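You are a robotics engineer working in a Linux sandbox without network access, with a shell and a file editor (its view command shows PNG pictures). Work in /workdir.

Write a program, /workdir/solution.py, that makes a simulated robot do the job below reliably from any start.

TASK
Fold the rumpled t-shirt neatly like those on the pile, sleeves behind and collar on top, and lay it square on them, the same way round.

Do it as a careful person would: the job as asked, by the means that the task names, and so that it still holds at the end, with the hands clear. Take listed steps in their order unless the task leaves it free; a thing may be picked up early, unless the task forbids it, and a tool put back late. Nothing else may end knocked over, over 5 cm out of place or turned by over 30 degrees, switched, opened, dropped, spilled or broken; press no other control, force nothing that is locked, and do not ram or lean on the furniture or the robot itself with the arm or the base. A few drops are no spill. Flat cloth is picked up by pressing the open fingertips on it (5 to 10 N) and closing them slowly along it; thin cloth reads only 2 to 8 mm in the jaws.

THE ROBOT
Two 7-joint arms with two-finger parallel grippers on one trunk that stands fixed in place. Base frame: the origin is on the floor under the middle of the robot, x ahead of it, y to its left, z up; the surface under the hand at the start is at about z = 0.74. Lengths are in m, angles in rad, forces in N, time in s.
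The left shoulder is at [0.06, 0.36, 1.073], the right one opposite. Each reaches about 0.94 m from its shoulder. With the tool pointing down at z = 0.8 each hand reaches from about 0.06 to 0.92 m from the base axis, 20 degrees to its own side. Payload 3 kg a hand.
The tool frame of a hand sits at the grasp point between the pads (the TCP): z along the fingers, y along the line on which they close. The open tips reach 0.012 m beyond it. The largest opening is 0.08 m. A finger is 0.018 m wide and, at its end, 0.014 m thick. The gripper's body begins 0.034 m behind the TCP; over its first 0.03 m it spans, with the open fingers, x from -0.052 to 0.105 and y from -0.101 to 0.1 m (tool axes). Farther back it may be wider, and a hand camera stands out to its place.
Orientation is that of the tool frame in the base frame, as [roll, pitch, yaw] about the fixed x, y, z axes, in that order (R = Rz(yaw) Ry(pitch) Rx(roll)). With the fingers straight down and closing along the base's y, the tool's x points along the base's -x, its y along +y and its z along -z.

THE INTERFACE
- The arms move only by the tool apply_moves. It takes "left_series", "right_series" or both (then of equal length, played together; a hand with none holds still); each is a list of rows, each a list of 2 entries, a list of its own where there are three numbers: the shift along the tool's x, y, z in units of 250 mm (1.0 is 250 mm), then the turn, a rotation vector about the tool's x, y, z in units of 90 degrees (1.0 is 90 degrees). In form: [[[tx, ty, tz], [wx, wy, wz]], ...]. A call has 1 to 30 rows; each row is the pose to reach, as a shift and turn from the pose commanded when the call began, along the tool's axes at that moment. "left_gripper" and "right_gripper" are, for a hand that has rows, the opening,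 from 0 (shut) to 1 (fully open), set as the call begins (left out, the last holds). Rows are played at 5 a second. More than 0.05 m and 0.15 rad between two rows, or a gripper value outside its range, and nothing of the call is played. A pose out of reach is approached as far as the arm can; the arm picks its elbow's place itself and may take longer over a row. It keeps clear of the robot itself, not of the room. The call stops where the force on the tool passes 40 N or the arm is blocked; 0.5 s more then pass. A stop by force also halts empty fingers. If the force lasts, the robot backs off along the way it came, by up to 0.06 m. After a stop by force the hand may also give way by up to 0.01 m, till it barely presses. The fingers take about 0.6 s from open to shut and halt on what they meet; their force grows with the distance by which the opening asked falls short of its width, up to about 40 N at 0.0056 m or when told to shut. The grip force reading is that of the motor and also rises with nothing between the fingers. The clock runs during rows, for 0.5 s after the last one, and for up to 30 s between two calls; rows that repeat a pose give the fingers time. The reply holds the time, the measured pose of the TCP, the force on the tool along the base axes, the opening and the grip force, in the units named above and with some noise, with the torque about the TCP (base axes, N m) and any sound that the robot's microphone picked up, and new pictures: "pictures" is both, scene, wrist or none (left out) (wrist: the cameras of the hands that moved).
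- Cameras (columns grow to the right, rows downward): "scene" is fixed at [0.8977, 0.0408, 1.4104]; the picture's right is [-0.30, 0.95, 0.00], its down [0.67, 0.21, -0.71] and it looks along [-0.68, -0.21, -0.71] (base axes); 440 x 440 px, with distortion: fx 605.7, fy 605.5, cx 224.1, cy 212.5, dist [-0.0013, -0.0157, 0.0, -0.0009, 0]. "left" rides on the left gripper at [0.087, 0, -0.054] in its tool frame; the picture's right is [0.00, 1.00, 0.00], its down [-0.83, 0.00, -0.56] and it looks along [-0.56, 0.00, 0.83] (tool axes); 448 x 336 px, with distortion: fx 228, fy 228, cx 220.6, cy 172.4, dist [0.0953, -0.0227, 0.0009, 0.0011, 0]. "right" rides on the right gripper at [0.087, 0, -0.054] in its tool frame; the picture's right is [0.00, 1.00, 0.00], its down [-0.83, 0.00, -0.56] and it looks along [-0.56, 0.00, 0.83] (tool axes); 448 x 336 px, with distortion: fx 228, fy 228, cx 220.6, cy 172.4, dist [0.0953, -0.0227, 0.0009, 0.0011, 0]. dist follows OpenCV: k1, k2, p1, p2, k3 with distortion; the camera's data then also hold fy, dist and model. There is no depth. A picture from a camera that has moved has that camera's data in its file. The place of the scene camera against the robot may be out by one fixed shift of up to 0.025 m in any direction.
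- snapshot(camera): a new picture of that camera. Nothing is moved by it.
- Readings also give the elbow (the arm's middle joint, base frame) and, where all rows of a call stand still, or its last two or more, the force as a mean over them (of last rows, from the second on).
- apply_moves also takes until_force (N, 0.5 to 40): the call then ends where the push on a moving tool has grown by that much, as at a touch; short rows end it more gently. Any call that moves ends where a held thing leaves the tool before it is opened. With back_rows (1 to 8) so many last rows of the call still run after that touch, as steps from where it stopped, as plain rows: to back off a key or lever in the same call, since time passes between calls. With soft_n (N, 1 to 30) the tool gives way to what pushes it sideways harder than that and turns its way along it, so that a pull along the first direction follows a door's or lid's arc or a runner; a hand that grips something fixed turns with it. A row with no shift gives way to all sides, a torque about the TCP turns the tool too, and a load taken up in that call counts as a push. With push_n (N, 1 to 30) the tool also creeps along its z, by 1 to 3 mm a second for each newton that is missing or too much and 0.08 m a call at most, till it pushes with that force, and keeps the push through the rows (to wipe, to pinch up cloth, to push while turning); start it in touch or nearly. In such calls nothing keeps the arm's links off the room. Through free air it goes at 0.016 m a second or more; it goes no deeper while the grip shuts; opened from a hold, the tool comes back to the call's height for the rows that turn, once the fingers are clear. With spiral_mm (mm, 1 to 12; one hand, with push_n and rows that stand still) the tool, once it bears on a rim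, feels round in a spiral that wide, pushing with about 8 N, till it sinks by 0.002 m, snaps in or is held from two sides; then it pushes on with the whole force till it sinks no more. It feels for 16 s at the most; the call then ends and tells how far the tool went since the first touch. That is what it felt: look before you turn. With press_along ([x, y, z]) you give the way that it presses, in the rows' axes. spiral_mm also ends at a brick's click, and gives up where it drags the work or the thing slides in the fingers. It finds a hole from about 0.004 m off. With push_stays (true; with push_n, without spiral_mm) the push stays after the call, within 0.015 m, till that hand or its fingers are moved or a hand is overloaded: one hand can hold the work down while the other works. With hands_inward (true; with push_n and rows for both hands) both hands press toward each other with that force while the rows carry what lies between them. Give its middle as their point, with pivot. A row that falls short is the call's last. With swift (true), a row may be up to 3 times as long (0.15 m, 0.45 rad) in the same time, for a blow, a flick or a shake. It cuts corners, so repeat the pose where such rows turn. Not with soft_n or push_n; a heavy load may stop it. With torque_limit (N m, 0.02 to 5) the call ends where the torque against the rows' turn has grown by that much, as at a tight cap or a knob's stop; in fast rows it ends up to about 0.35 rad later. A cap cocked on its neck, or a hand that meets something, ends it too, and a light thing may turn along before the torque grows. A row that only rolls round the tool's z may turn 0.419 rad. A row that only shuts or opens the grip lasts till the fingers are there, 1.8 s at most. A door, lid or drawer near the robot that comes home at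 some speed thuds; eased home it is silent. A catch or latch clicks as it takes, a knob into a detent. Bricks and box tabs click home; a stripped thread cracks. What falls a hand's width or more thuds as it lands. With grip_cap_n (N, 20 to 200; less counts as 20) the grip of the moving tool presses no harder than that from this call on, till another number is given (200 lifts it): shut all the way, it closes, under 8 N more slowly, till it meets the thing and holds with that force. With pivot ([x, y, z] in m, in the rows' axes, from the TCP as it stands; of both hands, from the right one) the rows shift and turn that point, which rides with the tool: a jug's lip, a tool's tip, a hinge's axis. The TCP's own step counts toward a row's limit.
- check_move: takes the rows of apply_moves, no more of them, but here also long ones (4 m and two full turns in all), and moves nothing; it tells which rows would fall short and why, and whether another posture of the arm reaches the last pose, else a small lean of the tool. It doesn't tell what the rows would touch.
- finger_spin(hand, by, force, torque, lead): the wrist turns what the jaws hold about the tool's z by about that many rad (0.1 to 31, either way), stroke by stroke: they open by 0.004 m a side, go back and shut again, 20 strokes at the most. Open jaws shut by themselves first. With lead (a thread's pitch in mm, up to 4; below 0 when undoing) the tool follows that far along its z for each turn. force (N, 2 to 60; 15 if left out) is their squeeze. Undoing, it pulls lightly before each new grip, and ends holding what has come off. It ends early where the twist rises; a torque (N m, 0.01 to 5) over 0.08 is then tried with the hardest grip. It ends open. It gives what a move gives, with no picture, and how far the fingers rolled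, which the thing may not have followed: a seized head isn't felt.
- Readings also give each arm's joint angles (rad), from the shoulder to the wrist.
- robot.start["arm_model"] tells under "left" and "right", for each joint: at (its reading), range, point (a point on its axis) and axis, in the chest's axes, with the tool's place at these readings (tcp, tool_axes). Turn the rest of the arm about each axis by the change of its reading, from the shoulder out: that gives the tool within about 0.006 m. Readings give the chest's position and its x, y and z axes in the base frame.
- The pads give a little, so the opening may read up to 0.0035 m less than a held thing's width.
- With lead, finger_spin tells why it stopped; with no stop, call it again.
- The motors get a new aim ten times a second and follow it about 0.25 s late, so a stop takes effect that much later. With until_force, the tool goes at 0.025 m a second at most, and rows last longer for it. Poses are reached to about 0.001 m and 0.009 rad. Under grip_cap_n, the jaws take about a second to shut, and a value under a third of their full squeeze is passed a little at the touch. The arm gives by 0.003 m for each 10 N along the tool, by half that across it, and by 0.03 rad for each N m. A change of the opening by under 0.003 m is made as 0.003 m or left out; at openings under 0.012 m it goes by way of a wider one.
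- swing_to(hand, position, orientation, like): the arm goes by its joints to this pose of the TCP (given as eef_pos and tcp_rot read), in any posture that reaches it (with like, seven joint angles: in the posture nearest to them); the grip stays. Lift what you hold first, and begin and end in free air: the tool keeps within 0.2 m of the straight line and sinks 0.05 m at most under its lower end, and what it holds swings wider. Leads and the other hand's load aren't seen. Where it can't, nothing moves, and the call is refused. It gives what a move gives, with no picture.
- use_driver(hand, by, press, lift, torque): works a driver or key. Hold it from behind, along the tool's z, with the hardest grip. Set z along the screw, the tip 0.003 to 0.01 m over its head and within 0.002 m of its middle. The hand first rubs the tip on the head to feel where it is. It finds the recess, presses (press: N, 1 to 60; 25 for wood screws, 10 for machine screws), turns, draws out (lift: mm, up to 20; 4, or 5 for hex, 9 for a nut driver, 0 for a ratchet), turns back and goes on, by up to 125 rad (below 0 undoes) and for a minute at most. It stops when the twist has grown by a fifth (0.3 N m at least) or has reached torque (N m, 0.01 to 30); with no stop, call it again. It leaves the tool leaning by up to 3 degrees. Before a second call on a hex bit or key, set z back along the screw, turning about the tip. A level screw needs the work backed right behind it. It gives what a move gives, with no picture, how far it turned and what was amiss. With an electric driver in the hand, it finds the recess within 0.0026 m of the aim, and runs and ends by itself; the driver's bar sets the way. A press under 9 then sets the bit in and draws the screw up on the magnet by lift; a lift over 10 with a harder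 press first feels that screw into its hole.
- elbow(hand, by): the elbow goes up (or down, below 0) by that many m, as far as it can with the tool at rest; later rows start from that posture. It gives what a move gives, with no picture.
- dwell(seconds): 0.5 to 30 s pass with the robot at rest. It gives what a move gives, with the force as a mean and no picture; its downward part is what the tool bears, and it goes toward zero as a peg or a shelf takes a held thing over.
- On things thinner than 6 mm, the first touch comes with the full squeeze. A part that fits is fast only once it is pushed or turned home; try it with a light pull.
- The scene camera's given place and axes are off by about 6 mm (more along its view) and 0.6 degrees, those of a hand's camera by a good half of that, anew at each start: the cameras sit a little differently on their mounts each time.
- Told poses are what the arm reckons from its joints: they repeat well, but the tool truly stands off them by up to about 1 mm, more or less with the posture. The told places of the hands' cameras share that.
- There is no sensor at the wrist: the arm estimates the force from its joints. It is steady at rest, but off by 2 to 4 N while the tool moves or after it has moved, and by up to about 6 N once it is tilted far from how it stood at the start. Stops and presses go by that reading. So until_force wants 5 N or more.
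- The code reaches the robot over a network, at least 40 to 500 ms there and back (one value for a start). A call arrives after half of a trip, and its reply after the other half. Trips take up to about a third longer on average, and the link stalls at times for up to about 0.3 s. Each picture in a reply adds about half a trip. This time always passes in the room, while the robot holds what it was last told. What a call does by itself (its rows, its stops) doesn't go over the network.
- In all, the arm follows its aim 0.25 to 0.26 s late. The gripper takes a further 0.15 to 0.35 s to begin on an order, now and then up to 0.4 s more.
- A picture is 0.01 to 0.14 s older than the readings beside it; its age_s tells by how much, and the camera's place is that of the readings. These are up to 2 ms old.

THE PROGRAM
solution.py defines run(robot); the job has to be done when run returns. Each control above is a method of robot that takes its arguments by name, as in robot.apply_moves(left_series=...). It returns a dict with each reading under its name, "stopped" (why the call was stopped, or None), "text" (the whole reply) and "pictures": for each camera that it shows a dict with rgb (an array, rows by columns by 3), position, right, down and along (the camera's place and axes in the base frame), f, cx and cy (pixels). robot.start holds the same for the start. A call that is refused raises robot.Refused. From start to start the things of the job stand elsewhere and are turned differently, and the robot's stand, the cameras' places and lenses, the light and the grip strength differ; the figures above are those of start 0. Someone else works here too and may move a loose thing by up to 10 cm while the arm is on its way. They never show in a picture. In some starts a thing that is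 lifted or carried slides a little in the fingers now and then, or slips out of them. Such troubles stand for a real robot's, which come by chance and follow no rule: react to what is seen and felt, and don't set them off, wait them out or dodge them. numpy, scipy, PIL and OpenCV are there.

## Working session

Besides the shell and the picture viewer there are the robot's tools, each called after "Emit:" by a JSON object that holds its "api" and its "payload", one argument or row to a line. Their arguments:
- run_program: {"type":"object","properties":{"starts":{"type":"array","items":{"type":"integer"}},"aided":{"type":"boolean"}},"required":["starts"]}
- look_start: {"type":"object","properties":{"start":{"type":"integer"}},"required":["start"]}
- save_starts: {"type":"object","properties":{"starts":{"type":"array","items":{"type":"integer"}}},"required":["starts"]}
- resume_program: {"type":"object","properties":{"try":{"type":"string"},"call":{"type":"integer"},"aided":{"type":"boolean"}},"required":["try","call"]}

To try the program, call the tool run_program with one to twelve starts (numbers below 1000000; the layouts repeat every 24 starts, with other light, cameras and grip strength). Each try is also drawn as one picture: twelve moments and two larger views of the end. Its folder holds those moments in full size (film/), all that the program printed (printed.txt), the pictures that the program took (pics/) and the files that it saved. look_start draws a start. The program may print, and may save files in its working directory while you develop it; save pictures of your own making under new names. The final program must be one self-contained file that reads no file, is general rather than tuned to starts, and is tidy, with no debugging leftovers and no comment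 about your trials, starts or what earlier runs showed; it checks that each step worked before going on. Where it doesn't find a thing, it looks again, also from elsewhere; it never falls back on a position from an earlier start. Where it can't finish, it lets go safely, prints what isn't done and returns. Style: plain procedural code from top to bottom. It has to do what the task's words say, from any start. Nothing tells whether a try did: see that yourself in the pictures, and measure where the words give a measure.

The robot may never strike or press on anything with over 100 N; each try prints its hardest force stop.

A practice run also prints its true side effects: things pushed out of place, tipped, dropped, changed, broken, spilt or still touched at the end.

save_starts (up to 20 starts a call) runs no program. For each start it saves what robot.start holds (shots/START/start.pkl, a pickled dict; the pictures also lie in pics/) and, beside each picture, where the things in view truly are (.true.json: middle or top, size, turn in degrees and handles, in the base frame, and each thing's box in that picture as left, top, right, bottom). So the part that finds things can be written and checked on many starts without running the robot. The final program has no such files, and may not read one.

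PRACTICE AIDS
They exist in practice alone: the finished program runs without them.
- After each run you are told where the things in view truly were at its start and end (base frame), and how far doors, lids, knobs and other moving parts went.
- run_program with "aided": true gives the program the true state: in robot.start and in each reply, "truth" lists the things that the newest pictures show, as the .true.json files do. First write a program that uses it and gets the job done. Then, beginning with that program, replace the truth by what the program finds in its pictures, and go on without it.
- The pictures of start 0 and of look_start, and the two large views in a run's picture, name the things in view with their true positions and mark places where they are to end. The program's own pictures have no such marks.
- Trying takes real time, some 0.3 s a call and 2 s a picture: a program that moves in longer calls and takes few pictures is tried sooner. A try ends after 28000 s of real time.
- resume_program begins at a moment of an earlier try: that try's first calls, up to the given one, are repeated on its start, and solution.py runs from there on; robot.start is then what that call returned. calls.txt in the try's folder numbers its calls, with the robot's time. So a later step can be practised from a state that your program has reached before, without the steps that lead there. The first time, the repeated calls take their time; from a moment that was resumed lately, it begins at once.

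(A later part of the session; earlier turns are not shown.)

View /workdir/tmp/m.png

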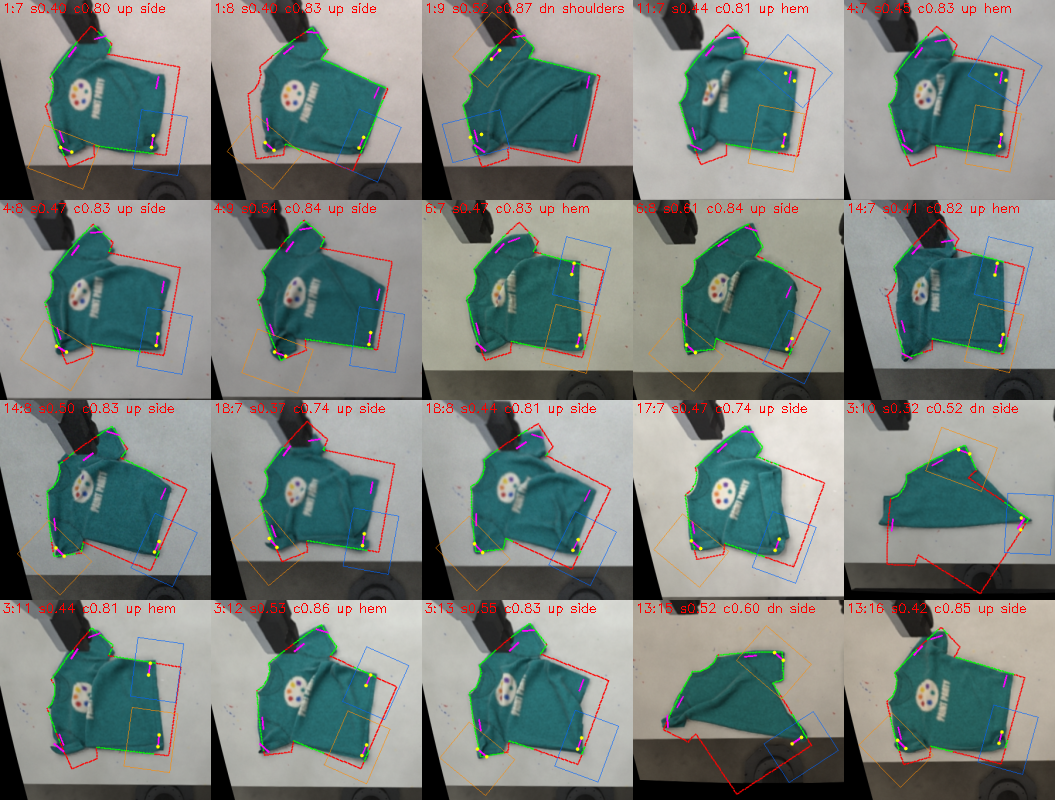

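```bash
cd /workdir && wc -l dev/*.py && cat dev/p1_motion.py
```

```text
   11 dev/build.py
   17 dev/e1.py
   23 dev/e2.py
   40 dev/e3.py
   60 dev/fit.py
   20 dev/fitshow.py
  179 dev/lib.py
   65 dev/mock.py
   14 dev/mont.py
  191 dev/p1_motion.py
  165 dev/p2_vision.py
  497 dev/p3_steps.py
   31 dev/p9_dev.py
   36 dev/planshow.py
   29 dev/show.py
   14 dev/t1.py
   15 dev/t2.py
   13 dev/t3.py
   18 dev/t4.py
    6 dev/tr.py
    1 dev/variants.py
   83 dev/x_exp.py
   44 dev/x_pinch.py
   26 dev/x_probe.py
 1598 total
import cv2
import numpy as np
from scipy.spatial.transform import Rotation as Rot

HANDS = ("left", "right")
SIDE = {"left": 1.0, "right": -1.0}
OTHER = {"left": "right", "right": "left"}
DOWN = np.diag([-1.0, 1.0, -1.0])
TIP = 0.012                    # the fingertips reach this far beyond the TCP
S = {}                         # the robot, its newest readings, and what is known of the room


class Trouble(Exception):
    """A step did not work."""


# ---------------------------------------------------------------- arms
# A pose is [x, y, z, yaw, lean about x, lean about y] (m, degrees); all angles 0 is fingers down, camera towards the robot.

def unit(v):
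    return np.asarray(v, float) / max(np.linalg.norm(v), 1e-9)


def heading(v):
    return float(np.degrees(np.arctan2(v[1], v[0])))


def along(angle):
    return np.array([np.cos(np.radians(angle)), np.sin(np.radians(angle))])


def wrap(angle):
    return (angle + 180) % 360 - 180


def pose(xy, z, yaw, lean=(0, 0)):
    return np.array([xy[0], xy[1], z, yaw, lean[0], lean[1]], float)


def axes(q):
    return (Rot.from_rotvec([q[4], q[5], 0], degrees=True) * Rot.from_euler("z", q[3], degrees=True)).as_matrix() @ DOWN


def shoulder(hand):
    return np.array([0.06, 0.36 * SIDE[hand], 1.073])


def easy_yaw(hand, xy):
    """The yaw in the middle of the last joint's range."""
    return heading(np.asarray(xy[:2]) - shoulder(hand)[:2]) - 45 * SIDE[hand]


def stretch_of(hand, q):
    """Distance from shoulder to wrist; the arm manages 0.215 to 0.719 m."""
    z = axes(q)[:, 2]
    c = q[:3] - 0.207 * z - shoulder(hand)
    return np.hypot(c @ z, np.linalg.norm(c - (c @ z) * z) - 0.088)


def lean_of(q):
    return np.linalg.norm(q[4:])


def in_reach(hand, q):
    return 0.245 < stretch_of(hand, q) < 0.695 + 0.0003 * lean_of(q)


def reachable(hand, q, about=None):
    """The pose, leant (about the given axis, if any) no more than the arm needs to get there."""
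    out = unit(q[:2] - shoulder(hand)[:2])
    way = np.array([out[1], -out[0]])
    if about is not None:
        way = about * np.sign(about @ way + 1e-9)
    q = q.copy()
    for _ in range(90):
        if in_reach(hand, q) or lean_of(q) > 67:
            break
        q[4:] += way if stretch_of(hand, q) > 0.5 else -way
    return q


def tip_pose(hand, xy, z, yaw, lean=(0, 0), about=None):
    """The pose with the fingertips at that place."""
    easy = easy_yaw(hand, xy)
    q = pose(xy, z, easy + wrap(yaw - easy), lean)
    for _ in range(2):
        q[:3] = [*xy, z] - TIP * axes(q)[:, 2]
        q = reachable(hand, q, about)
    return q


def measured(hand):
    p = np.array(S["now"][hand + "_eef_pos"], float)
    R = Rot.from_euler("xyz", S["now"][hand + "_tcp_rot"]).as_matrix()
    lean = unit(np.cross([0, 0, -1], R[:, 2])) * np.degrees(np.arccos(np.clip(-R[2, 2], -1, 1)))
    yaw = heading(Rot.from_rotvec(-lean, degrees=True).apply(-R[:, 0]))
    middle = easy_yaw(hand, p)
    return pose(p, p[2], middle + wrap(yaw - middle), lean)


def at(hand):
    return S["aim"][hand].copy()


def raised(q, dz):
    return q + [0, 0, dz, 0, 0, 0]


def turn_between(a, b):
    return Rot.from_matrix(axes(a).T @ axes(b)).as_rotvec()


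def play(rows, grip=None, **options):
    """Plays rows of poses, one list for each hand; False if the arms were stopped or fell short."""
    for i in range(0, len(next(iter(rows.values()))), 30):
        call = dict(options)
        for hand, path in rows.items():
            base = at(hand)
            call[hand + "_series"] = [[(axes(base).T @ (q - base)[:3] / 0.25).tolist(),
                                       (turn_between(base, q) / (np.pi / 2)).tolist()] for q in path[i:i + 30]]
            if grip and hand in grip and i == 0:
                call[hand + "_gripper"] = float(grip[hand])
        S["now"] = S["robot"].apply_moves(**call)
        arrived = not S["now"]["stopped"]
        for hand, path in rows.items():
            want, got = path[i:i + 30][-1], measured(hand)
            miss, twist = np.linalg.norm((want - got)[:3]), np.linalg.norm(turn_between(want, got))
            S["aim"][hand] = want if miss < 0.007 and twist < 0.04 and not S["now"]["stopped"] and "push_n" not in options else got
            arrived &= miss < 0.025 and twist < 0.2
        note(rows, i, arrived, options)  #DEV
        if not arrived:
            return False
    return True


def go(goals, grip=None, step=0.045, wait=0, hold=0, **options):
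    """Moves the hands in step through their way points; wait and hold are rows at rest before and after."""
    goals = {hand: np.atleast_2d(g) for hand, g in goals.items()}
    legs = max(len(g) for g in goals.values())
    rows = {hand: [at(hand)] * (wait + 1) for hand in goals}
    for k in range(legs):
        ends = {hand: (rows[hand][-1], g[min(k, len(g) - 1)]) for hand, g in goals.items()}
        ends = {hand: (a, reachable(hand, b)) for hand, (a, b) in ends.items()}
        n = max(max(np.linalg.norm((b - a)[:3]) / step, np.linalg.norm((b - a)[3:]) / 8.2) for a, b in ends.values())
        for n in range(max(1, int(np.ceil(n))), 400):
            leg = {hand: [a] + [reachable(hand, a + (b - a) * j / n) for j in range(1, n + 1)] for hand, (a, b) in ends.items()}
            if all(np.linalg.norm(turn_between(a, b)) < 0.147 for path in leg.values() for a, b in zip(path, path[1:])):
                break
        for hand in goals:
            rows[hand] += leg[hand][1:]
    return play({hand: path[1:] + path[-1:] * hold for hand, path in rows.items()}, grip, **options)


def move(goals, **options):
    if not go(goals, **options):
        raise Trouble(S["now"]["stopped"] or "an arm fell short")


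def through(stages, **options):
    """Moves through stages, each of which has a pose for every moving hand."""
    move({hand: [stage[hand] for stage in stages] for hand in stages[0]}, **options)


def above_things(hand):
    return raised(at(hand), max(0, S["table"] + 0.16 - at(hand)[2]))


def parking(hand):
    return [above_things(hand), pose([0.36, 0.44 * SIDE[hand]], S["table"] + 0.40, -45 * SIDE[hand])]


def holds(hand):
    return 0.0008 < S["now"][hand + "_width"] < 0.02


def press(hands, force):
    """Lets the fingertips creep down till they bear on something."""
    for _ in range(8):
        before = {hand: at(hand)[2] for hand in hands}
        play({hand: [raised(at(hand), -0.005)] * 4 for hand in hands}, push_n=force)
        hands = [hand for hand in hands if before[hand] - at(hand)[2] > 0.002
                 and not (at(hand)[2] < S["table"] + TIP + 0.007 and S["now"][hand + "_ft_force"][2] > 2)]
        if not hands:
            return


def height_at(xy, guess):
    """Feels for the surface there."""
    move({"right": [tip_pose("right", xy, guess + up, 0) for up in (0.15, 0.018)]}, grip={"right": 0.4})
    press(["right"], 5)
    return at("right")[2] - TIP + 0.001
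```

```bash
cd /workdir && cat dev/p2_vision.py
```

```text
# ---------------------------------------------------------------- pictures
# Pictures are redrawn as maps of a level plane: up is +x, left is +y.

RES, X0, X1, Y0, Y1 = 0.002, 0.12, 1.16, -0.80, 0.90
MAP = (round((X1 - X0) / RES), round((Y1 - Y0) / RES))


def to_xy(px):
    px = np.asarray(px, float)
    return np.stack([X1 - px[..., 1] * RES, Y1 - px[..., 0] * RES], -1)


def to_px(xy):
    xy = np.asarray(xy, float)
    return np.stack([(Y1 - xy[..., 1]) / RES, (X1 - xy[..., 0]) / RES], -1)


GRID = to_xy(np.stack(np.meshgrid(np.arange(MAP[1]), np.arange(MAP[0])), -1))


def map_of(pic, z):
    d = np.dstack([GRID, np.full(MAP, z)]) - pic["position"]
    depth = np.maximum(d @ pic["along"], 1e-6)
    x, y = d @ pic["right"] / depth, d @ pic["down"] / depth
    k1, k2, p1, p2, k3 = pic["dist"]
    r2 = np.minimum(x * x + y * y, 3.0)
    gain = 1 + k1 * r2 + k2 * r2 ** 2 + k3 * r2 ** 3
    u = (x * gain + 2 * p1 * x * y + p2 * (r2 + 2 * x * x)) * pic["f"] + pic["cx"]
    v = (y * gain + 2 * p2 * x * y + p1 * (r2 + 2 * y * y)) * pic["fy"] + pic["cy"]
    u[r2 > 2.2] = -10
    return cv2.remap(pic["rgb"], u.astype(np.float32), v.astype(np.float32), cv2.INTER_LINEAR)


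def raster(outline):
    return cv2.fillPoly(np.zeros(MAP, np.uint8), [np.round(to_px(outline) * 8).astype(np.int32)], 1, shift=3) > 0


def area_of(outline):
    return cv2.contourArea(outline.astype(np.float32))


def dyed(rgb):
    """Where the picture has the shirts' colour."""
    f = cv2.GaussianBlur(rgb.astype(np.float32), (0, 0), 0.8)
    return (f[..., 1] + f[..., 2] - 2 * f[..., 0]) / (f.sum(-1) + 15) > 0.24


def outlines(mask):
    mask = cv2.morphologyEx(mask.astype(np.uint8), cv2.MORPH_OPEN, np.ones((3, 3), np.uint8))
    found = [to_xy(c[:, 0]) for c in cv2.findContours(mask, cv2.RETR_EXTERNAL, cv2.CHAIN_APPROX_NONE)[0]]
    return sorted((c for c in found if area_of(c) > 0.006), key=area_of, reverse=True)


def view_pose(xy, height, slant):
    """The pose from which a hand's camera, at that height and slanting forward so far, has xy in its middle."""
    q = pose([0, 0], 0, 0, (0, 34 - slant))
    q[:3] = np.array([xy[0] - height * np.tan(np.radians(slant)), xy[1], S["table"] + height]) - axes(q) @ [0.087, 0, -0.054]
    return q


def picture(hand, tag=""):
    reply = S["robot"].snapshot(camera=hand)
    keep(reply, hand, tag)  #DEV
    return reply["pictures"][hand]


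# ---------------------------------------------------------------- the shirt's pattern
# (u, v) are across the shirt from its middle, and down it from the tips of the collar.

HALF = np.array([[0, 0.018], [0.028, 0.014], [0.05, 0.0], [0.092, 0.022], [0.135, 0.045], [0.19, 0.078],
                 [0.242, 0.112], [0.194, 0.192], [0.157, 0.183], [0.152, 0.432], [0, 0.432]])
PATTERN = np.vstack([HALF, HALF[-2:0:-1] * [-1, 1]])
LENGTH = HALF[-1, 1]
FOLDED = 0.53 * LENGTH         # from the collar to the fold across


def resample(outline, step=0.005):
    """Evenly spaced points of a closed outline, and their outward normals."""
    q = np.vstack([outline, outline[:1]])
    s = np.r_[0, np.cumsum(np.linalg.norm(np.diff(q, axis=0), axis=1))]
    t = np.arange(0, s[-1] - step / 2, step)
    p = np.column_stack([np.interp(t, s, q[:, 0]), np.interp(t, s, q[:, 1])])
    d = np.roll(p, -2, 0) - np.roll(p, 2, 0)
    n = np.column_stack([d[:, 1], -d[:, 0]]) / np.maximum(np.linalg.norm(d, axis=1, keepdims=True), 1e-9)
    return p, n * np.sign(np.sum(q[:-1, 0] * q[1:, 1] - q[1:, 0] * q[:-1, 1]))


EDGE, NORMAL = resample(PATTERN)


def rot2(angle):
    c, s = along(angle)
    return np.array([[c, -s], [s, c]])


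def place(frame, uv):
    """Pattern to base; a frame is [x, y of the collar, heading in which the collar points]; +u is then to the left."""
    return np.asarray(uv, float) @ rot2(frame[2] + 90).T + frame[:2]


def unplace(frame, xy):
    return (np.asarray(xy, float) - frame[:2]) @ rot2(frame[2] + 90)


def match(frame, edge, normal, points, normals):
    P, N = place(frame, edge), normal @ rot2(frame[2] + 90).T
    D = np.linalg.norm(P[:, None] - points[None], axis=2) + 0.05 * (N @ normals.T < 0.75)
    return P, N, points[D.argmin(1)], D.min(1)


def refine(frame, edge, normal, points, normals):
    frame = np.array(frame, float)
    for scale in (0.02, 0.015, 0.01, 0.01, 0.007, 0.007):
        P, N, Q, d = match(frame, edge, normal, points, normals)
        w = np.exp(-0.5 * (d / scale) ** 2) + 1e-9
        c = w @ P / w.sum()
        A = np.column_stack([N, N[:, 1] * (P - c)[:, 0] - N[:, 0] * (P - c)[:, 1]])
        x = np.linalg.solve((A.T * w) @ A + np.diag([0.3, 0.3, 0.003]), (A.T * w) @ np.sum((Q - P) * N, 1))
        frame[:2] = rot2(np.degrees(x[2])) @ (frame[:2] - c) + c + x[:2]
        frame[2] = wrap(frame[2] + np.degrees(x[2]))
    return frame


def fit_pattern(outline):
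    """Lays the flat pattern where it explains most of the outline."""
    points, normals = resample(outline)
    weight = np.where(EDGE[:, 1] < 0.2, 1.0, 0.6)
    cloth, middle, seeds, best = raster(outline), outline.mean(0), [], None
    for angle in range(0, 360, 6):
        R = rot2(angle + 90)
        i, j = np.nonzero(NORMAL @ R.T @ normals.T > 0.97)
        t = points[j] - (EDGE[i] - [0, 0.2]) @ R.T - middle
        votes = cv2.GaussianBlur(np.histogram2d(t[:, 0], t[:, 1], 75, [[-0.3, 0.3]] * 2, weights=weight[i])[0], (0, 0), 1.0)
        peak = (np.array(np.unravel_index(votes.argmax(), votes.shape)) + 0.5) * 0.008 - 0.3
        seeds.append((votes.max(), [*(middle + peak - R @ [0, 0.2]), angle]))
    for _, frame in sorted(seeds, reverse=True)[:16]:
        frame = refine(frame, EDGE, NORMAL, points, normals)
        off = match(frame, EDGE, NORMAL, points, normals)[3]
        flat = raster(place(frame, PATTERN))
        outside = (cloth & ~flat).sum() / cloth.sum()
        score = weight @ np.exp(-0.5 * (off / 0.008) ** 2) / weight.sum() - 0.5 * outside
        if best is None or score > best["score"]:
            best = dict(frame=frame, score=score, outside=outside, cover=(cloth & flat).sum() / flat.sum(), off=off)
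    return best



def crossing(uv, axis, value):
    """The least and the greatest other coordinate at which an outline passes that u (axis 0) or v (axis 1)."""
    on = uv[abs(uv[:, axis] - value) < 0.004, 1 - axis]
    if not len(on):
        raise Trouble("the shirt is out of shape")
    return np.array([on.min(), on.max()])


def neck_of(outline, frame):
    """The middle between the collar's tips, and how far the outline there strays from the pattern."""
    points, normals = resample(outline)
    uv = unplace(frame, points)
    collar = (abs(EDGE[:, 0]) < 0.08) & (EDGE[:, 1] < 0.1)
    top = uv[abs(uv[:, 0]) < 0.07, 1].min()
    found = [refine([*place(frame, [u, top]), frame[2]], EDGE[collar], NORMAL[collar], points, normals) for u in (-0.02, 0, 0.02)]
    misfit = [match(f, EDGE[collar], NORMAL[collar], points, normals)[3].mean() for f in found]
    return found[np.argmin(misfit)][:2], min(misfit)
```

```bash
cd /workdir && cat dev/p3_steps.py
```

```text
# ---------------------------------------------------------------- looking round

def pile_shape(pic, z):
    """Middle, collar heading, width and length of the pile's outline at that height, and the middle of its print."""
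    mask = dyed(map_of(pic, z))
    found = [c for c in outlines(mask) if "pile" not in S or np.linalg.norm(c.mean(0) - S["pile"]["middle"]) < 0.2]
    prints = [cv2.erode(raster(c).astype(np.uint8), np.ones((7, 7))).astype(bool) & ~mask for c in found]
    if not found or max(p.sum() for p in prints) < 200:
        raise Trouble("the pile is not in view")
    best = int(np.argmax([p.sum() for p in prints]))
    printed = GRID[prints[best]].mean(0)
    middle, size, angle = cv2.minAreaRect(found[best].astype(np.float32))
    angle += 90 * (size[1] > size[0])
    angle += 180 * (along(angle) @ (printed - middle) > 0)
    return dict(middle=np.array(middle), angle=wrap(angle), width=min(size), length=max(size), printed=printed,
                print_area=prints[best].sum() * RES ** 2, outline=found[best])


def view_pile(tag=""):
    move({"right": [above_things("right"), view_pose(S["pile"]["middle"], 0.45, 4)], "left": parking("left")},
         grip={"left": 1, "right": 1}, hold=1)
    return picture("right", tag)


def measure_pile(pic):
    top = S["pile"]["top"]
    S["pile"] = dict(pile_shape(pic, top - 0.008), top=top)
    S["pile"]["printed"], S["pile"]["print_area"] = (pile_shape(pic, top)[key] for key in ("printed", "print_area"))
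    log("pile", {k: np.round(v, 4).tolist() for k, v in S["pile"].items() if k != "outline"})  #DEV


def survey():
    """Finds the table's height and near edge, the pile, and a place to work."""
    for xy in ([0.58, -0.15], [0.6, -0.45], [0.7, 0.0]):
        move({"right": view_pose(xy, 0.56, 14), "left": parking("left")}, grip={"left": 1, "right": 1}, hold=1)
        first = picture("right", "survey")
        try:
            middle = pile_shape(first, S["table"] + 0.05)["middle"]
            break
        except Trouble:
            continue
    else:
        raise Trouble("the pile was not found")
    top = map_of(first, S["table"])
    grey = cv2.GaussianBlur(top.astype(np.float32).mean(-1), (0, 0), 1.5)
    col, row = to_px(middle + [0, 0.2]).astype(int)
    strip = np.median(grey[row:, col - 40:col + 40], axis=1)
    S["near"] = X1 - (row + np.argmax(strip < 0.6 * np.median(strip[:60]))) * RES
    room = cv2.distanceTransform((~dyed(top)).astype(np.uint8), cv2.DIST_L2, 5) * RES
    bare = GRID[(room > 0.13) & (GRID[..., 0] > max(0.34, S["near"] + 0.04)) & (GRID[..., 1] > middle[1])]
    spot = bare[np.argmin(np.linalg.norm(bare - middle - [-0.15, 0.25], axis=1))]
    S["table"] = height_at(spot, S["table"])
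    S["pile"] = dict(middle=middle)
    second = view_pile("pile")
    seen = [pile_shape(pic, S["table"])["printed"] for pic in (first, second)]
    a, b = [(pic["position"][:2] - s) / (pic["position"][2] - S["table"]) for pic, s in zip((first, second), seen)]
    height = (seen[1] - seen[0]) @ (a - b) / ((a - b) @ (a - b))
    S["pile"]["top"] = height_at(pile_shape(second, S["table"] + height)["middle"], S["table"] + height + 0.005)
    measure_pile(second)
    S["bench"] = np.array([max(S["near"] + 0.03, 0.355) + LENGTH, max(0.0, pile_side() + 0.27), 0.0])
    S["shirt"] = place(S["bench"], [0, 0.24])
    log("table", S["table"], "near", S["near"], "bench", S["bench"])  #DEV


def pile_frame():
    pile = S["pile"]
    return np.array([*(pile["middle"] + along(pile["angle"]) * (FOLDED - pile["length"] / 2)), pile["angle"]])


def pile_box(margin):
    w, l = S["pile"]["width"] / 2 + margin, FOLDED + margin
    return place(pile_frame(), [[-w, -margin], [w, -margin], [w, l], [-w, l]])


def pile_side():
    """The y of the pile's left side."""
    return pile_box(0.0)[:, 1].max()


def look(hand, xy, tag="", also=None):
    """The shirt on the table: its outline, where its print shows, and whether the picture cuts it off."""
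    move({hand: [above_things(hand), view_pose(xy, 0.56, 14)], **(also or {})}, grip={hand: 1}, hold=1)
    pic = picture(hand, tag)
    eye, box = pic["position"], pile_box(0.016)
    shadow = eye[:2] + (box - eye[:2]) * (eye[2] - S["table"]) / (eye[2] - S["pile"]["top"])
    top = map_of(pic, S["table"] + 0.004)
    mask = dyed(top) & ~raster(cv2.convexHull(np.vstack([box, shadow]).astype(np.float32))[:, 0])
    found = outlines(mask)
    if not found:
        raise Trouble("the shirt is not in view")
    cloth = raster(found[0]).astype(np.uint8)
    bright = top.sum(-1) > np.median(top[cloth > 0].sum(-1))
    return dict(outline=found[0], printed=(cv2.erode(cloth, np.ones((7, 7))) > 0) & ~mask & bright,
                cut=(top.sum(-1)[cv2.dilate(cloth, np.ones((7, 7))) > 0] == 0).sum() > 20)


def find_shirt(tag=""):
    """Looks for the shirt with both hands free, from several places if need be."""
    xy = S["shirt"]
    for shift in ([0.15, 0.3], [0.15, -0.4], [-0.1, 0.2], [0, 0]):
        hand = "left" if xy[1] > -0.15 else "right"
        try:
            view = look(hand, xy, tag, {OTHER[hand]: parking(OTHER[hand])})
        except Trouble:
            xy = place(S["bench"], [0, 0.24]) + shift
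            continue
        xy = S["shirt"] = np.clip(view["outline"].mean(0), [0.45, -0.5], [0.85, 0.6])
        if not view["cut"]:
            return view
    raise Trouble("the shirt was not found")


# ---------------------------------------------------------------- taking hold

def body(q, margin=0.0):
    """The corners of the gripper body's underside."""
    x0, x1, y = -0.052 - margin, 0.105 + margin, 0.101 + margin
    return np.array([[x0, -y, -0.034], [x1, -y, -0.034], [x1, y, -0.034], [x0, y, -0.034]]) @ axes(q).T + q[:3]


def overlap(a, b):
    return cv2.intersectConvexConvex(a[:, :2].astype(np.float32), b[:, :2].astype(np.float32))[0] > 1e-6


def flat_pose(hand, xy, yaw):
    """A pose with both fingertips on the table."""
    return tip_pose(hand, xy, S["table"], yaw, about=along(yaw + 90))


def grasp_pose(hand, xy, closing, turn=0.0, avoid=None):
    """A free pose at xy that closes as nearly as can be along that heading, and leaves the wrist room for the turn."""
    options = []
    for off in range(-180, 180, 10):
        q = flat_pose(hand, xy, closing + 90 + off)
        strain = max(abs(q[3] - easy_yaw(hand, xy)), abs(q[3] + turn - easy_yaw(hand, xy)))
        if (in_reach(hand, q) and abs(q[3] - easy_yaw(hand, xy)) < 150 and body(q)[:, 2].min() > S["table"] + 0.008
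                and not overlap(body(q, 0.008), pile_box(0.0)) and (avoid is None or not overlap(body(q, 0.008), body(avoid, 0.008)))):
            options.append((min(abs(off), 180 - abs(off)) + 0.8 * lean_of(q) + 0.1 * strain + 10 * max(0, strain - 135), q))
    if not options:
        raise Trouble("no hand can get at the shirt there")
    return min(options, key=lambda option: option[0])[1]


def pinch(poses, opening=0.04, clear=0.014):
    """Presses the open fingertips on the cloth and closes them along it."""
    hands = list(poses)
    for lift in (0.2, 0.04):
        through([{hand: raised(poses[hand], up) for hand in hands} for up in (lift, clear)], grip={hand: opening / 0.08 for hand in hands})
        press(hands, 7)
        play({hand: [at(hand)] * 2 for hand in hands}, {hand: 0 for hand in hands}, push_n=7)
        hands = [hand for hand in hands if not holds(hand)]
        if not hands:
            return
    raise Trouble("the fingers caught no cloth")


def let_go(hands, opening=0.04):
    move({hand: raised(at(hand), 0.10) for hand in hands}, grip={hand: opening / 0.08 for hand in hands}, wait=5)


def tip_of(outline, way, inset=0.015):
    """A spot just inside the outline's farthest point that way, and the heading across that tip."""
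    p = outline[np.argmax(outline @ way)]
    inward = unit(unit(outline[np.linalg.norm(outline - p, axis=1) < 0.04].mean(0) - p) - way)
    return p + inset * inward, heading(inward) + 90


# ---------------------------------------------------------------- opening the shirt out

def draw_out(hand):
    """Lifts the held shirt clear and lays it out in a line towards the hand's own side."""
    s, z = SIDE[hand], S["table"]
    x, y, yaw = max(0.5, S["near"] + 0.24), max(0.0, pile_side() + 0.33), -70 * s
    move({hand: [raised(at(hand), 0.15), pose([x, y - 0.08 * s], z + 0.56, yaw), pose([x, y - 0.15 * s], z + 0.50, yaw),
                 pose([x, y + 0.24 * s], z + 0.06, yaw)], OTHER[hand]: parking(OTHER[hand])})


def lay(end, way, depth, widest):
    """Lifts the shirt by both hands, draws it taut and lays it down trailing, with the hands going that way to end."""
    left, right = at("left"), at("right")
    middle, span = (left + right)[:2] / 2, np.linalg.norm((left - right)[:2])
    angle, final = 90 + wrap(heading(left - right) - 90), 90 + wrap(2 * way) / 2
    yaws = {hand: at(hand)[3] - angle for hand in HANDS}

    def pair(centre, up, angle, span):
        poses = {}
        for hand in HANDS:
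            xy = centre + SIDE[hand] * along(angle) * span / 2
            easy = easy_yaw(hand, xy)
            poses[hand] = tip_pose(hand, xy, S["table"] + up, np.clip(yaws[hand] + angle, easy - 135, easy + 135))
        return poses

    for back in np.arange(depth + 0.05, 0.2, -0.01):
        start = end - back * along(way)
        if all(in_reach(hand, q) and lean_of(q) < 50 for hand, q in pair(start, depth + 0.04, final, max(span, widest)).items()):
            break
    through([pair(middle + (start - middle) * t, 0.12 + (depth - 0.08) * min(1, 1.5 * t), angle + (final - angle) * t, span)
             for t in (0, 1 / 3, 2 / 3, 1)])
    if widest > span + 0.005:
        firm = all(S["now"][hand + "_grasp_force"] > 10 for hand in HANDS)
        go(pair(start, depth + 0.04, final, widest if firm else max(span, 0.9 * widest)), step=0.005, until_force=5)
        tips = [at(hand)[:3] + TIP * axes(at(hand))[:, 2] for hand in HANDS]
        span = max(span, np.linalg.norm(tips[0] - tips[1]) - 0.008)
    log("span", round(span, 3), "back", round(back, 2))  #DEV
    if not all(holds(hand) for hand in HANDS):
        raise Trouble("the shirt slipped")
    through([pair(end - along(way) * b, up, final, span) for b, up in ((back - 0.02, depth), (0.06, 0.05), (0, 0.015))])
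    let_go(HANDS)
    S["shirt"] = end - along(way) * (0.45 * depth)


def untangle(outline, way):
    """Takes the shirt by its farthest tip, over and over, till the hands have two far corners; lays it out by them."""
    spot = tip_of(outline, along(way), 0.02)
    hand = "left" if np.linalg.norm(spot[0] - shoulder("left")[:2]) < 0.8 or spot[0][1] > 0 else "right"
    pinch({hand: grasp_pose(hand, *spot)}, 0.045, 0.018)
    for count in range(7):
        draw_out(hand)
        held, other = at(hand)[:2], OTHER[hand]
        outline = look(other, held - [0, 0.39 * SIDE[hand]], "line")["outline"]
        far = outline[np.argmax(np.linalg.norm(outline - held, axis=1))]
        log("length", round(np.linalg.norm(far - held), 3))  #DEV
        pinch({other: grasp_pose(other, *tip_of(outline, unit(far - held)), avoid=at(hand))}, 0.045)
        if np.linalg.norm(far - held) > (0.43 if count < 4 else 0.39) or count == 6:
            break
        let_go([hand])
        hand = other
    lay(np.array([max(0.42, S["near"] + 0.06), max(0.0, pile_side() + 0.36)]), 180, 0.32, 0.55)


def shows_print(view, fit):
    chest = raster(place(fit["frame"], [[-0.07, 0.06], [0.07, 0.06], [0.07, 0.2], [-0.07, 0.2]])) & raster(view["outline"])
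    return (view["printed"] & chest).sum() > 0.1 * chest.sum() + 20


def corner_spots(outline, frame, slack):
    """Where to pinch, and along which heading, at those corners of the pattern that the outline really has."""
    uv, spots = unplace(frame, outline), {}
    for s in (1, -1):
        for name, corner, out, inset, closing in (("hem", HALF[9], [1, 1], [0.027, 0.015], 90), ("cuff", HALF[6], [1, -0.4], None, 0),
                                                  ("shoulder", [0.15, 0.054], None, [0.007, -0.013], 62)):
            gap = np.linalg.norm(uv - np.multiply(corner, [s, 1]), axis=1)
            if gap.min() > (0.05 if name == "shoulder" else max(slack, 0.07 * (name == "cuff"))):
                continue
            near = uv[gap < gap.min() + 0.05]
            if name == "cuff":
                spots[name, s] = tip_of(place(frame, near), unit(place(frame, np.multiply(out, [s, 1])) - frame[:2]), 0.018)
                continue
            p = uv[np.argmin(gap)] if out is None else near[np.argmax(near @ np.multiply(out, [s, 1]))]
            spots[name, s] = (place(frame, p - np.multiply(inset, [s, 1])), frame[2] - s * closing)
    return spots


def lay_options(view, fit, face_up):
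    """Ways to take the shirt and lay it anew, best first: name, the left and the right hand's spots, and the lay."""
    outline, options, r = view["outline"], [], 1 if face_up else -1
    if fit["score"] > 0.25 and fit["cover"] > 0.42:
        spots = corner_spots(outline, fit["frame"], 0.09 if fit["cover"] > 0.7 else 0.05)
        bench = S["bench"]
        options.append(("hem", spots.get(("hem", r)), spots.get(("hem", -r)), (place(bench, [0, LENGTH - 0.015]), 180, 0.42, 0.26)))
        options.append(("shoulders", spots.get(("shoulder", r)), spots.get(("shoulder", -r)), (place(bench, [0, 0.07]), 0, 0.40, 0.31)))
        end = np.array([max(0.40, S["near"] + 0.06), max(0.04, pile_side() + 0.22) + 0.16])
        for order in (1, -1):
            for s in (r, -r):
                options.append(("side", *[spots.get(("cuff", s)), spots.get(("hem", s))][::order], (end, 180, 0.40, 0.34)))
    a = outline[np.argmax(np.linalg.norm(outline - outline.mean(0), axis=1))]
    b = outline[np.argmax(np.linalg.norm(outline - a, axis=1))]
    across = along(heading(a - b) + 90)
    across *= np.sign((outline.mean(0) - a) @ across)
    if np.linalg.norm(a - b) > 0.42 and ((outline - a) @ across).max() > 0.17 and fit["cover"] < 0.6:
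        apex = tip_of(outline, across)
        ends = [tip_of(outline, unit(unit(p - q) - 0.3 * across)) for p, q in ((a, b), (b, a))]
        pair = sorted([apex, max(ends, key=lambda e: np.linalg.norm(e[0] - apex[0]))], key=lambda spot: -spot[0][1])
        options.append(("apex", *pair, (place(S["bench"], [0, 0.10]), 0, 0.38, 0.48)))
    return [o for o in options if o[1] and o[2] and np.linalg.norm(o[1][0] - o[2][0]) > 0.21
            and abs(wrap(heading(o[1][0] - o[2][0]) - 90)) < 105]


def spread(view, fit, face_up, done):
    """One step towards a shirt that lies flat and face up with its collar away; done lists the earlier steps."""
    options = lay_options(view, fit, face_up)
    for name, left, right, how in sorted(options, key=lambda o: done[-2:] in ([o[0]] * 2, [o[0], "trouble"])):
        if done[-5:].count(name) >= 4:
            continue
        turn = wrap(90 + wrap(2 * how[1]) / 2 - heading(left[0] - right[0]))
        try:
            poses = {"left": grasp_pose("left", *left, turn=turn)}
            poses["right"] = grasp_pose("right", *right, turn=turn, avoid=poses["left"])
        except Trouble:
            continue
        done.append(name)
        log("==", name)  #DEV
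        pinch(poses)
        lay(*how)
        return
    done.append("untangle")
    log("== untangle")  #DEV
    untangle(view["outline"], (73, 150, 20, 110)[(done.count("untangle") - 1) % 4])


# ---------------------------------------------------------------- folding

def flat_frame(view, fit):
    """The shirt's frame if it lies flat enough to be folded, else None."""
    if fit["cover"] < 0.8 or abs(wrap(fit["frame"][2] - S["pile"]["angle"])) > 25:
        return None
    outline = view["outline"]
    neck, misfit = neck_of(outline, fit["frame"])
    uv = unplace(fit["frame"], outline)
    waist = place(fit["frame"], [np.mean([crossing(uv, 1, v).mean() for v in (0.32, 0.35, 0.38)]), 0.35])
    frame = np.array([*neck, heading(neck - waist)])
    uv = unplace(frame, outline)
    hem = np.array([crossing(uv, 0, u)[1] for u in (-0.09, 0, 0.09)])
    width = np.array([np.ptp(crossing(uv, 1, v)) for v in (0.25, 0.31, 0.38)])
    shoulders = np.array([crossing(uv, 0, u)[0] for u in (-0.1, 0.1)])
    printed = view["printed"].sum() * RES ** 2 / S["pile"]["print_area"]
    log("flat?", *(np.round(x, 3).tolist() for x in (frame, misfit, hem, width, shoulders, printed)), "print at", np.round(unplace(frame, GRID[view["printed"]].mean(0)), 3))  #DEV
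    good = (misfit < 0.007 and hem.min() > 0.408 and np.ptp(hem) < 0.028 and all(width > [0.28, 0.275, 0.25])
            and abs(shoulders - 0.026).max() < 0.018 and printed > 0.88)
    return frame if good else None


def fold_line(v):
    """How far from the middle the sides are folded; less at the hem, whose flaps spread when it is turned under."""
    return np.interp(v, [0.04, 0.41], V["line"])


def tuck(frame, outline, s, drag):
    """Lifts the shirt along the fold line on side s, so that the side and its sleeve hang down, and lays it back on them."""
    uv, (u0, u1) = unplace(frame, outline), s * fold_line([0, LENGTH])
    ends = place(frame, [[u0, crossing(uv, 0, u0)[0] + 0.022], [u1, crossing(uv, 0, u1)[1] - 0.02]])
    axis = heading(ends[0] - ends[1])
    far = min(HANDS, key=lambda hand: lean_of(flat_pose(hand, ends[0], axis + 180)) + 22 * (SIDE[hand] == s) * (abs(frame[1]) < 0.07)
              + 22 * (SIDE[hand] * frame[1] < -0.07))
    pinch({far: flat_pose(far, ends[0], axis + 180), OTHER[far]: flat_pose(OTHER[far], ends[1], axis)}, 0.036, 0.012)
    out, taut = along(axis + 90 * s), 0.004 * along(axis)
    held = {hand: at(hand) + [*(taut if hand == far else -taut), 0, 0, 0, 0] for hand in HANDS}

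    def path(*stages):
        return {hand: [q + [*(out * shift), up, 0, 0, 0] for shift, up in stages] for hand, q in held.items()}

    go(path((-0.03, 0.06), (-0.09, 0.125), (-0.15, 0.16)), step=0.025)
    if not all(holds(hand) and at(hand)[2] > held[hand][2] + 0.11 for hand in HANDS):
        raise Trouble("the side was not lifted")
    move(path((-0.10, 0.115), (drag / 2 - 0.05, 0.06), (drag - 0.024, 0.025), (drag - 0.012, 0.008)), step=0.025)
    let_go(HANDS, 0.032)


STATIONS = np.arange(0.06, 0.40, 0.03)


def sides_of(outline, frame):
    """The right and the left edge (u) at each station down the shirt."""
    uv = unplace(frame, outline)
    return np.array([crossing(uv, 1, v) for v in STATIONS]).T


def moved(frame, offsets, share=1.0):
    """The frame laid along a line that is given by its u at each station."""
    slope, offset = np.polyfit(STATIONS, offsets, 1)
    return np.array([*place(frame, [share * offset, 0]), frame[2] - np.degrees(slope)])


def fold_sides(frame, outline):
    """Folds both sides behind; gives the strip's frame and outline."""
    tuck(frame, outline, -1, V["drag1"])
    outline = find_shirt("side")["outline"]
    frame = np.array([*neck_of(outline, frame)[0], frame[2]])
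    stray = sides_of(outline, frame)[0] + fold_line(STATIONS) + 0.002
    log("edge", np.round(stray, 3).tolist(), np.round(frame, 3).tolist())  #DEV
    if np.ptp(stray) > 0.035 or abs(stray[0]) > 0.02:
        raise Trouble("the first side did not fold straight")
    frame = moved(frame, stray, 0.4)
    tuck(frame, outline, 1, V["drag2"])
    view = find_shirt("side")
    outline = view["outline"]
    neck, misfit = neck_of(outline, frame)
    frame = np.array([*neck, frame[2]])
    frame = moved(frame, sides_of(outline, frame).mean(0))
    edges, uv, off_centre = sides_of(outline, frame), unplace(frame, outline), unplace(frame, neck)[0]
    log("strip", np.round(frame, 3).tolist(), "neck off", round(off_centre, 3), "misfit", round(misfit, 4), "v", np.round([uv[:, 1].min(), uv[:, 1].max()], 3),  #DEV
        "print at", np.round(unplace(frame, GRID[view["printed"]].mean(0)), 3), round(view["printed"].sum() * RES ** 2 / S["pile"]["print_area"], 2), (edges * 1000).astype(int).tolist())  #DEV
    if abs(abs(edges) - fold_line(STATIONS) - 0.002).max() > 0.02 or abs(off_centre) > 0.018 or abs(uv[:, 1].max() - LENGTH) > 0.025:
        raise Trouble("the sides did not fold straight")
    return frame, outline


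def lay_on_pile(frame, outline):
    """Lifts the strip by its middle, so that it hangs in two, and lays it on the pile with the collar's half on top."""
    measure_pile(view_pile("pile"))
    fold = FOLDED - 0.004
    right, left = crossing(unplace(frame, outline), 1, fold)
    span = left - right - 0.036
    frame = np.array([*place(frame, [(left + right) / 2, 0]), frame[2]])

    def pair(frame, v, z, lean):
        leans = {"left": lean, "right": 8 * along(frame[2])}
        return {hand: tip_pose(hand, place(frame, [SIDE[hand] * span / 2, v]), z, frame[2] - 90 * SIDE[hand], leans[hand]) for hand in HANDS}

    apart = -(8 + 100 * max(0, 0.15 - span)) * along(frame[2])
    pinch(pair(frame, fold, S["table"], apart), V["mid"], 0.016)
    through([pair(frame, fold - on, S["table"] + up, apart) for on, up in ((0, 0.015), (0.10, 0.135), (0.16, 0.245), (0.12, 0.325))], step=0.025)
    pile, top = pile_frame(), S["pile"]["top"]
    outward, level = 34 * along(heading(pile[:2] - shoulder("left")[:2]) - 90), -26 * along(pile[2])
    first = next((v for v in np.arange(0.012, 0.06, 0.002) if in_reach("left", pair(pile, v, top + 0.205, outward)["left"])), 0.06)
    last = FOLDED - 0.012 + min((first - 0.012) / 2, 0.008)
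    log("first", first)  #DEV
    through([pair(pile, first + 0.004, top + 0.25, outward)], step=0.025, hold=3)
    shot(["right"], "hang")  #DEV
    path = ((first, 0.205, outward), ((first + last) / 2, 0.107, outward), (last - 0.017, 0.036, level), (last, 0.018, level))
    through([pair(pile, v, top + up, lean) for v, up, lean in path], step=0.025)
    let_go(HANDS, 0.036)


def lies_square():
    """Whether the shirt lies neatly on the pile: nothing stands out, and its print lies over that of the others."""
    pic, pile = view_pile("end"), S["pile"]
    uv = unplace(pile_frame(), pile_shape(pic, pile["top"] + 0.015)["outline"])
    printed = pile_shape(pic, pile["top"] + 0.028)
    off = np.diff(unplace(pile_frame(), [pile["printed"], printed["printed"]]), axis=0)[0]
    log("end uv", np.round(uv.min(0), 3), np.round(uv.max(0), 3), "print off", np.round(off, 3), round(printed["print_area"] / pile["print_area"], 2))  #DEV
    return (abs(uv[:, 0]).max() < 0.115 and uv[:, 1].min() > -0.022 and uv[:, 1].max() < FOLDED + 0.025
            and abs(off[0]) < 0.02 and -0.03 < off[1] < 0.018 and printed["print_area"] > 0.85 * pile["print_area"])


def take_back():
    """Takes the shirt off the pile again."""
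    move({"right": parking("right"), "left": parking("left")})
    pinch({"right": tip_pose("right", S["pile"]["middle"], S["pile"]["top"], 0)}, 0.05, 0.035)
    move({"right": raised(at("right"), 0.42)})
    draw_out("right")
    let_go(["right"])
    S["shirt"] = at("right")[:2] + [0, 0.18]


def set_down():
    """Gets the shirt out of the hands and onto the table after a step has gone wrong."""
    holding = sorted((hand for hand in HANDS if holds(hand) and at(hand)[2] > S["table"] + 0.07), key=lambda hand: -at(hand)[2])
    try:
        if holding:
            play({OTHER[holding[0]]: [at(OTHER[holding[0]])] * 4}, {OTHER[holding[0]]: 1})
            move({OTHER[holding[0]]: parking(OTHER[holding[0]])})
            draw_out(holding[0])
    except Trouble:
        pass
    go({hand: above_things(hand) for hand in HANDS}, grip={hand: 0.5 for hand in HANDS}, wait=5)
    for hand in HANDS:
        go({hand: parking(hand)})


def job():
    survey()
    done = []
    for _ in range(30):
        if S["now"]["clock"] > V["limit"]: break  #DEV
        try:
            view = find_shirt("laid")
            fit = fit_pattern(view["outline"])
            face_up = shows_print(view, fit)
            log("fit", *(np.round(fit[k], 3) for k in ("frame", "score", "outside", "cover")), "up" if face_up else "down")  #DEV
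            frame = flat_frame(view, fit) if face_up else None
            if frame is None:
                spread(view, fit, face_up, done)
                continue
            done.append("fold")
            log("== fold")  #DEV
            lay_on_pile(*fold_sides(frame, view["outline"]))
            if lies_square():
                return True
            log("== rejected")  #DEV
            if not V.get("redo"): return False  #DEV
            take_back()
        except Trouble as trouble:
            log("TROUBLE", trouble)  #DEV
            print("Trying again:", trouble)
            done.append("trouble")
            set_down()
    return False


def run(robot):
    S.update(robot=robot, now=robot.start, table=0.74)
    S["aim"] = {hand: measured(hand) for hand in HANDS}
    dev_begin(robot)  #DEV
    try:
        finished = job()
    except (Trouble, robot.Refused) as trouble:
        log("FATAL", trouble)  #DEV
        print(trouble)
        finished = False
    except Exception:  #DEV
        import traceback; log(traceback.format_exc()); finished = False  #DEV
    for hand in HANDS:
        go({hand: parking(hand)}, grip={hand: 1})
    print("The shirt lies folded on the pile." if finished else "Not done: the shirt does not lie neatly folded on the pile.")
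```

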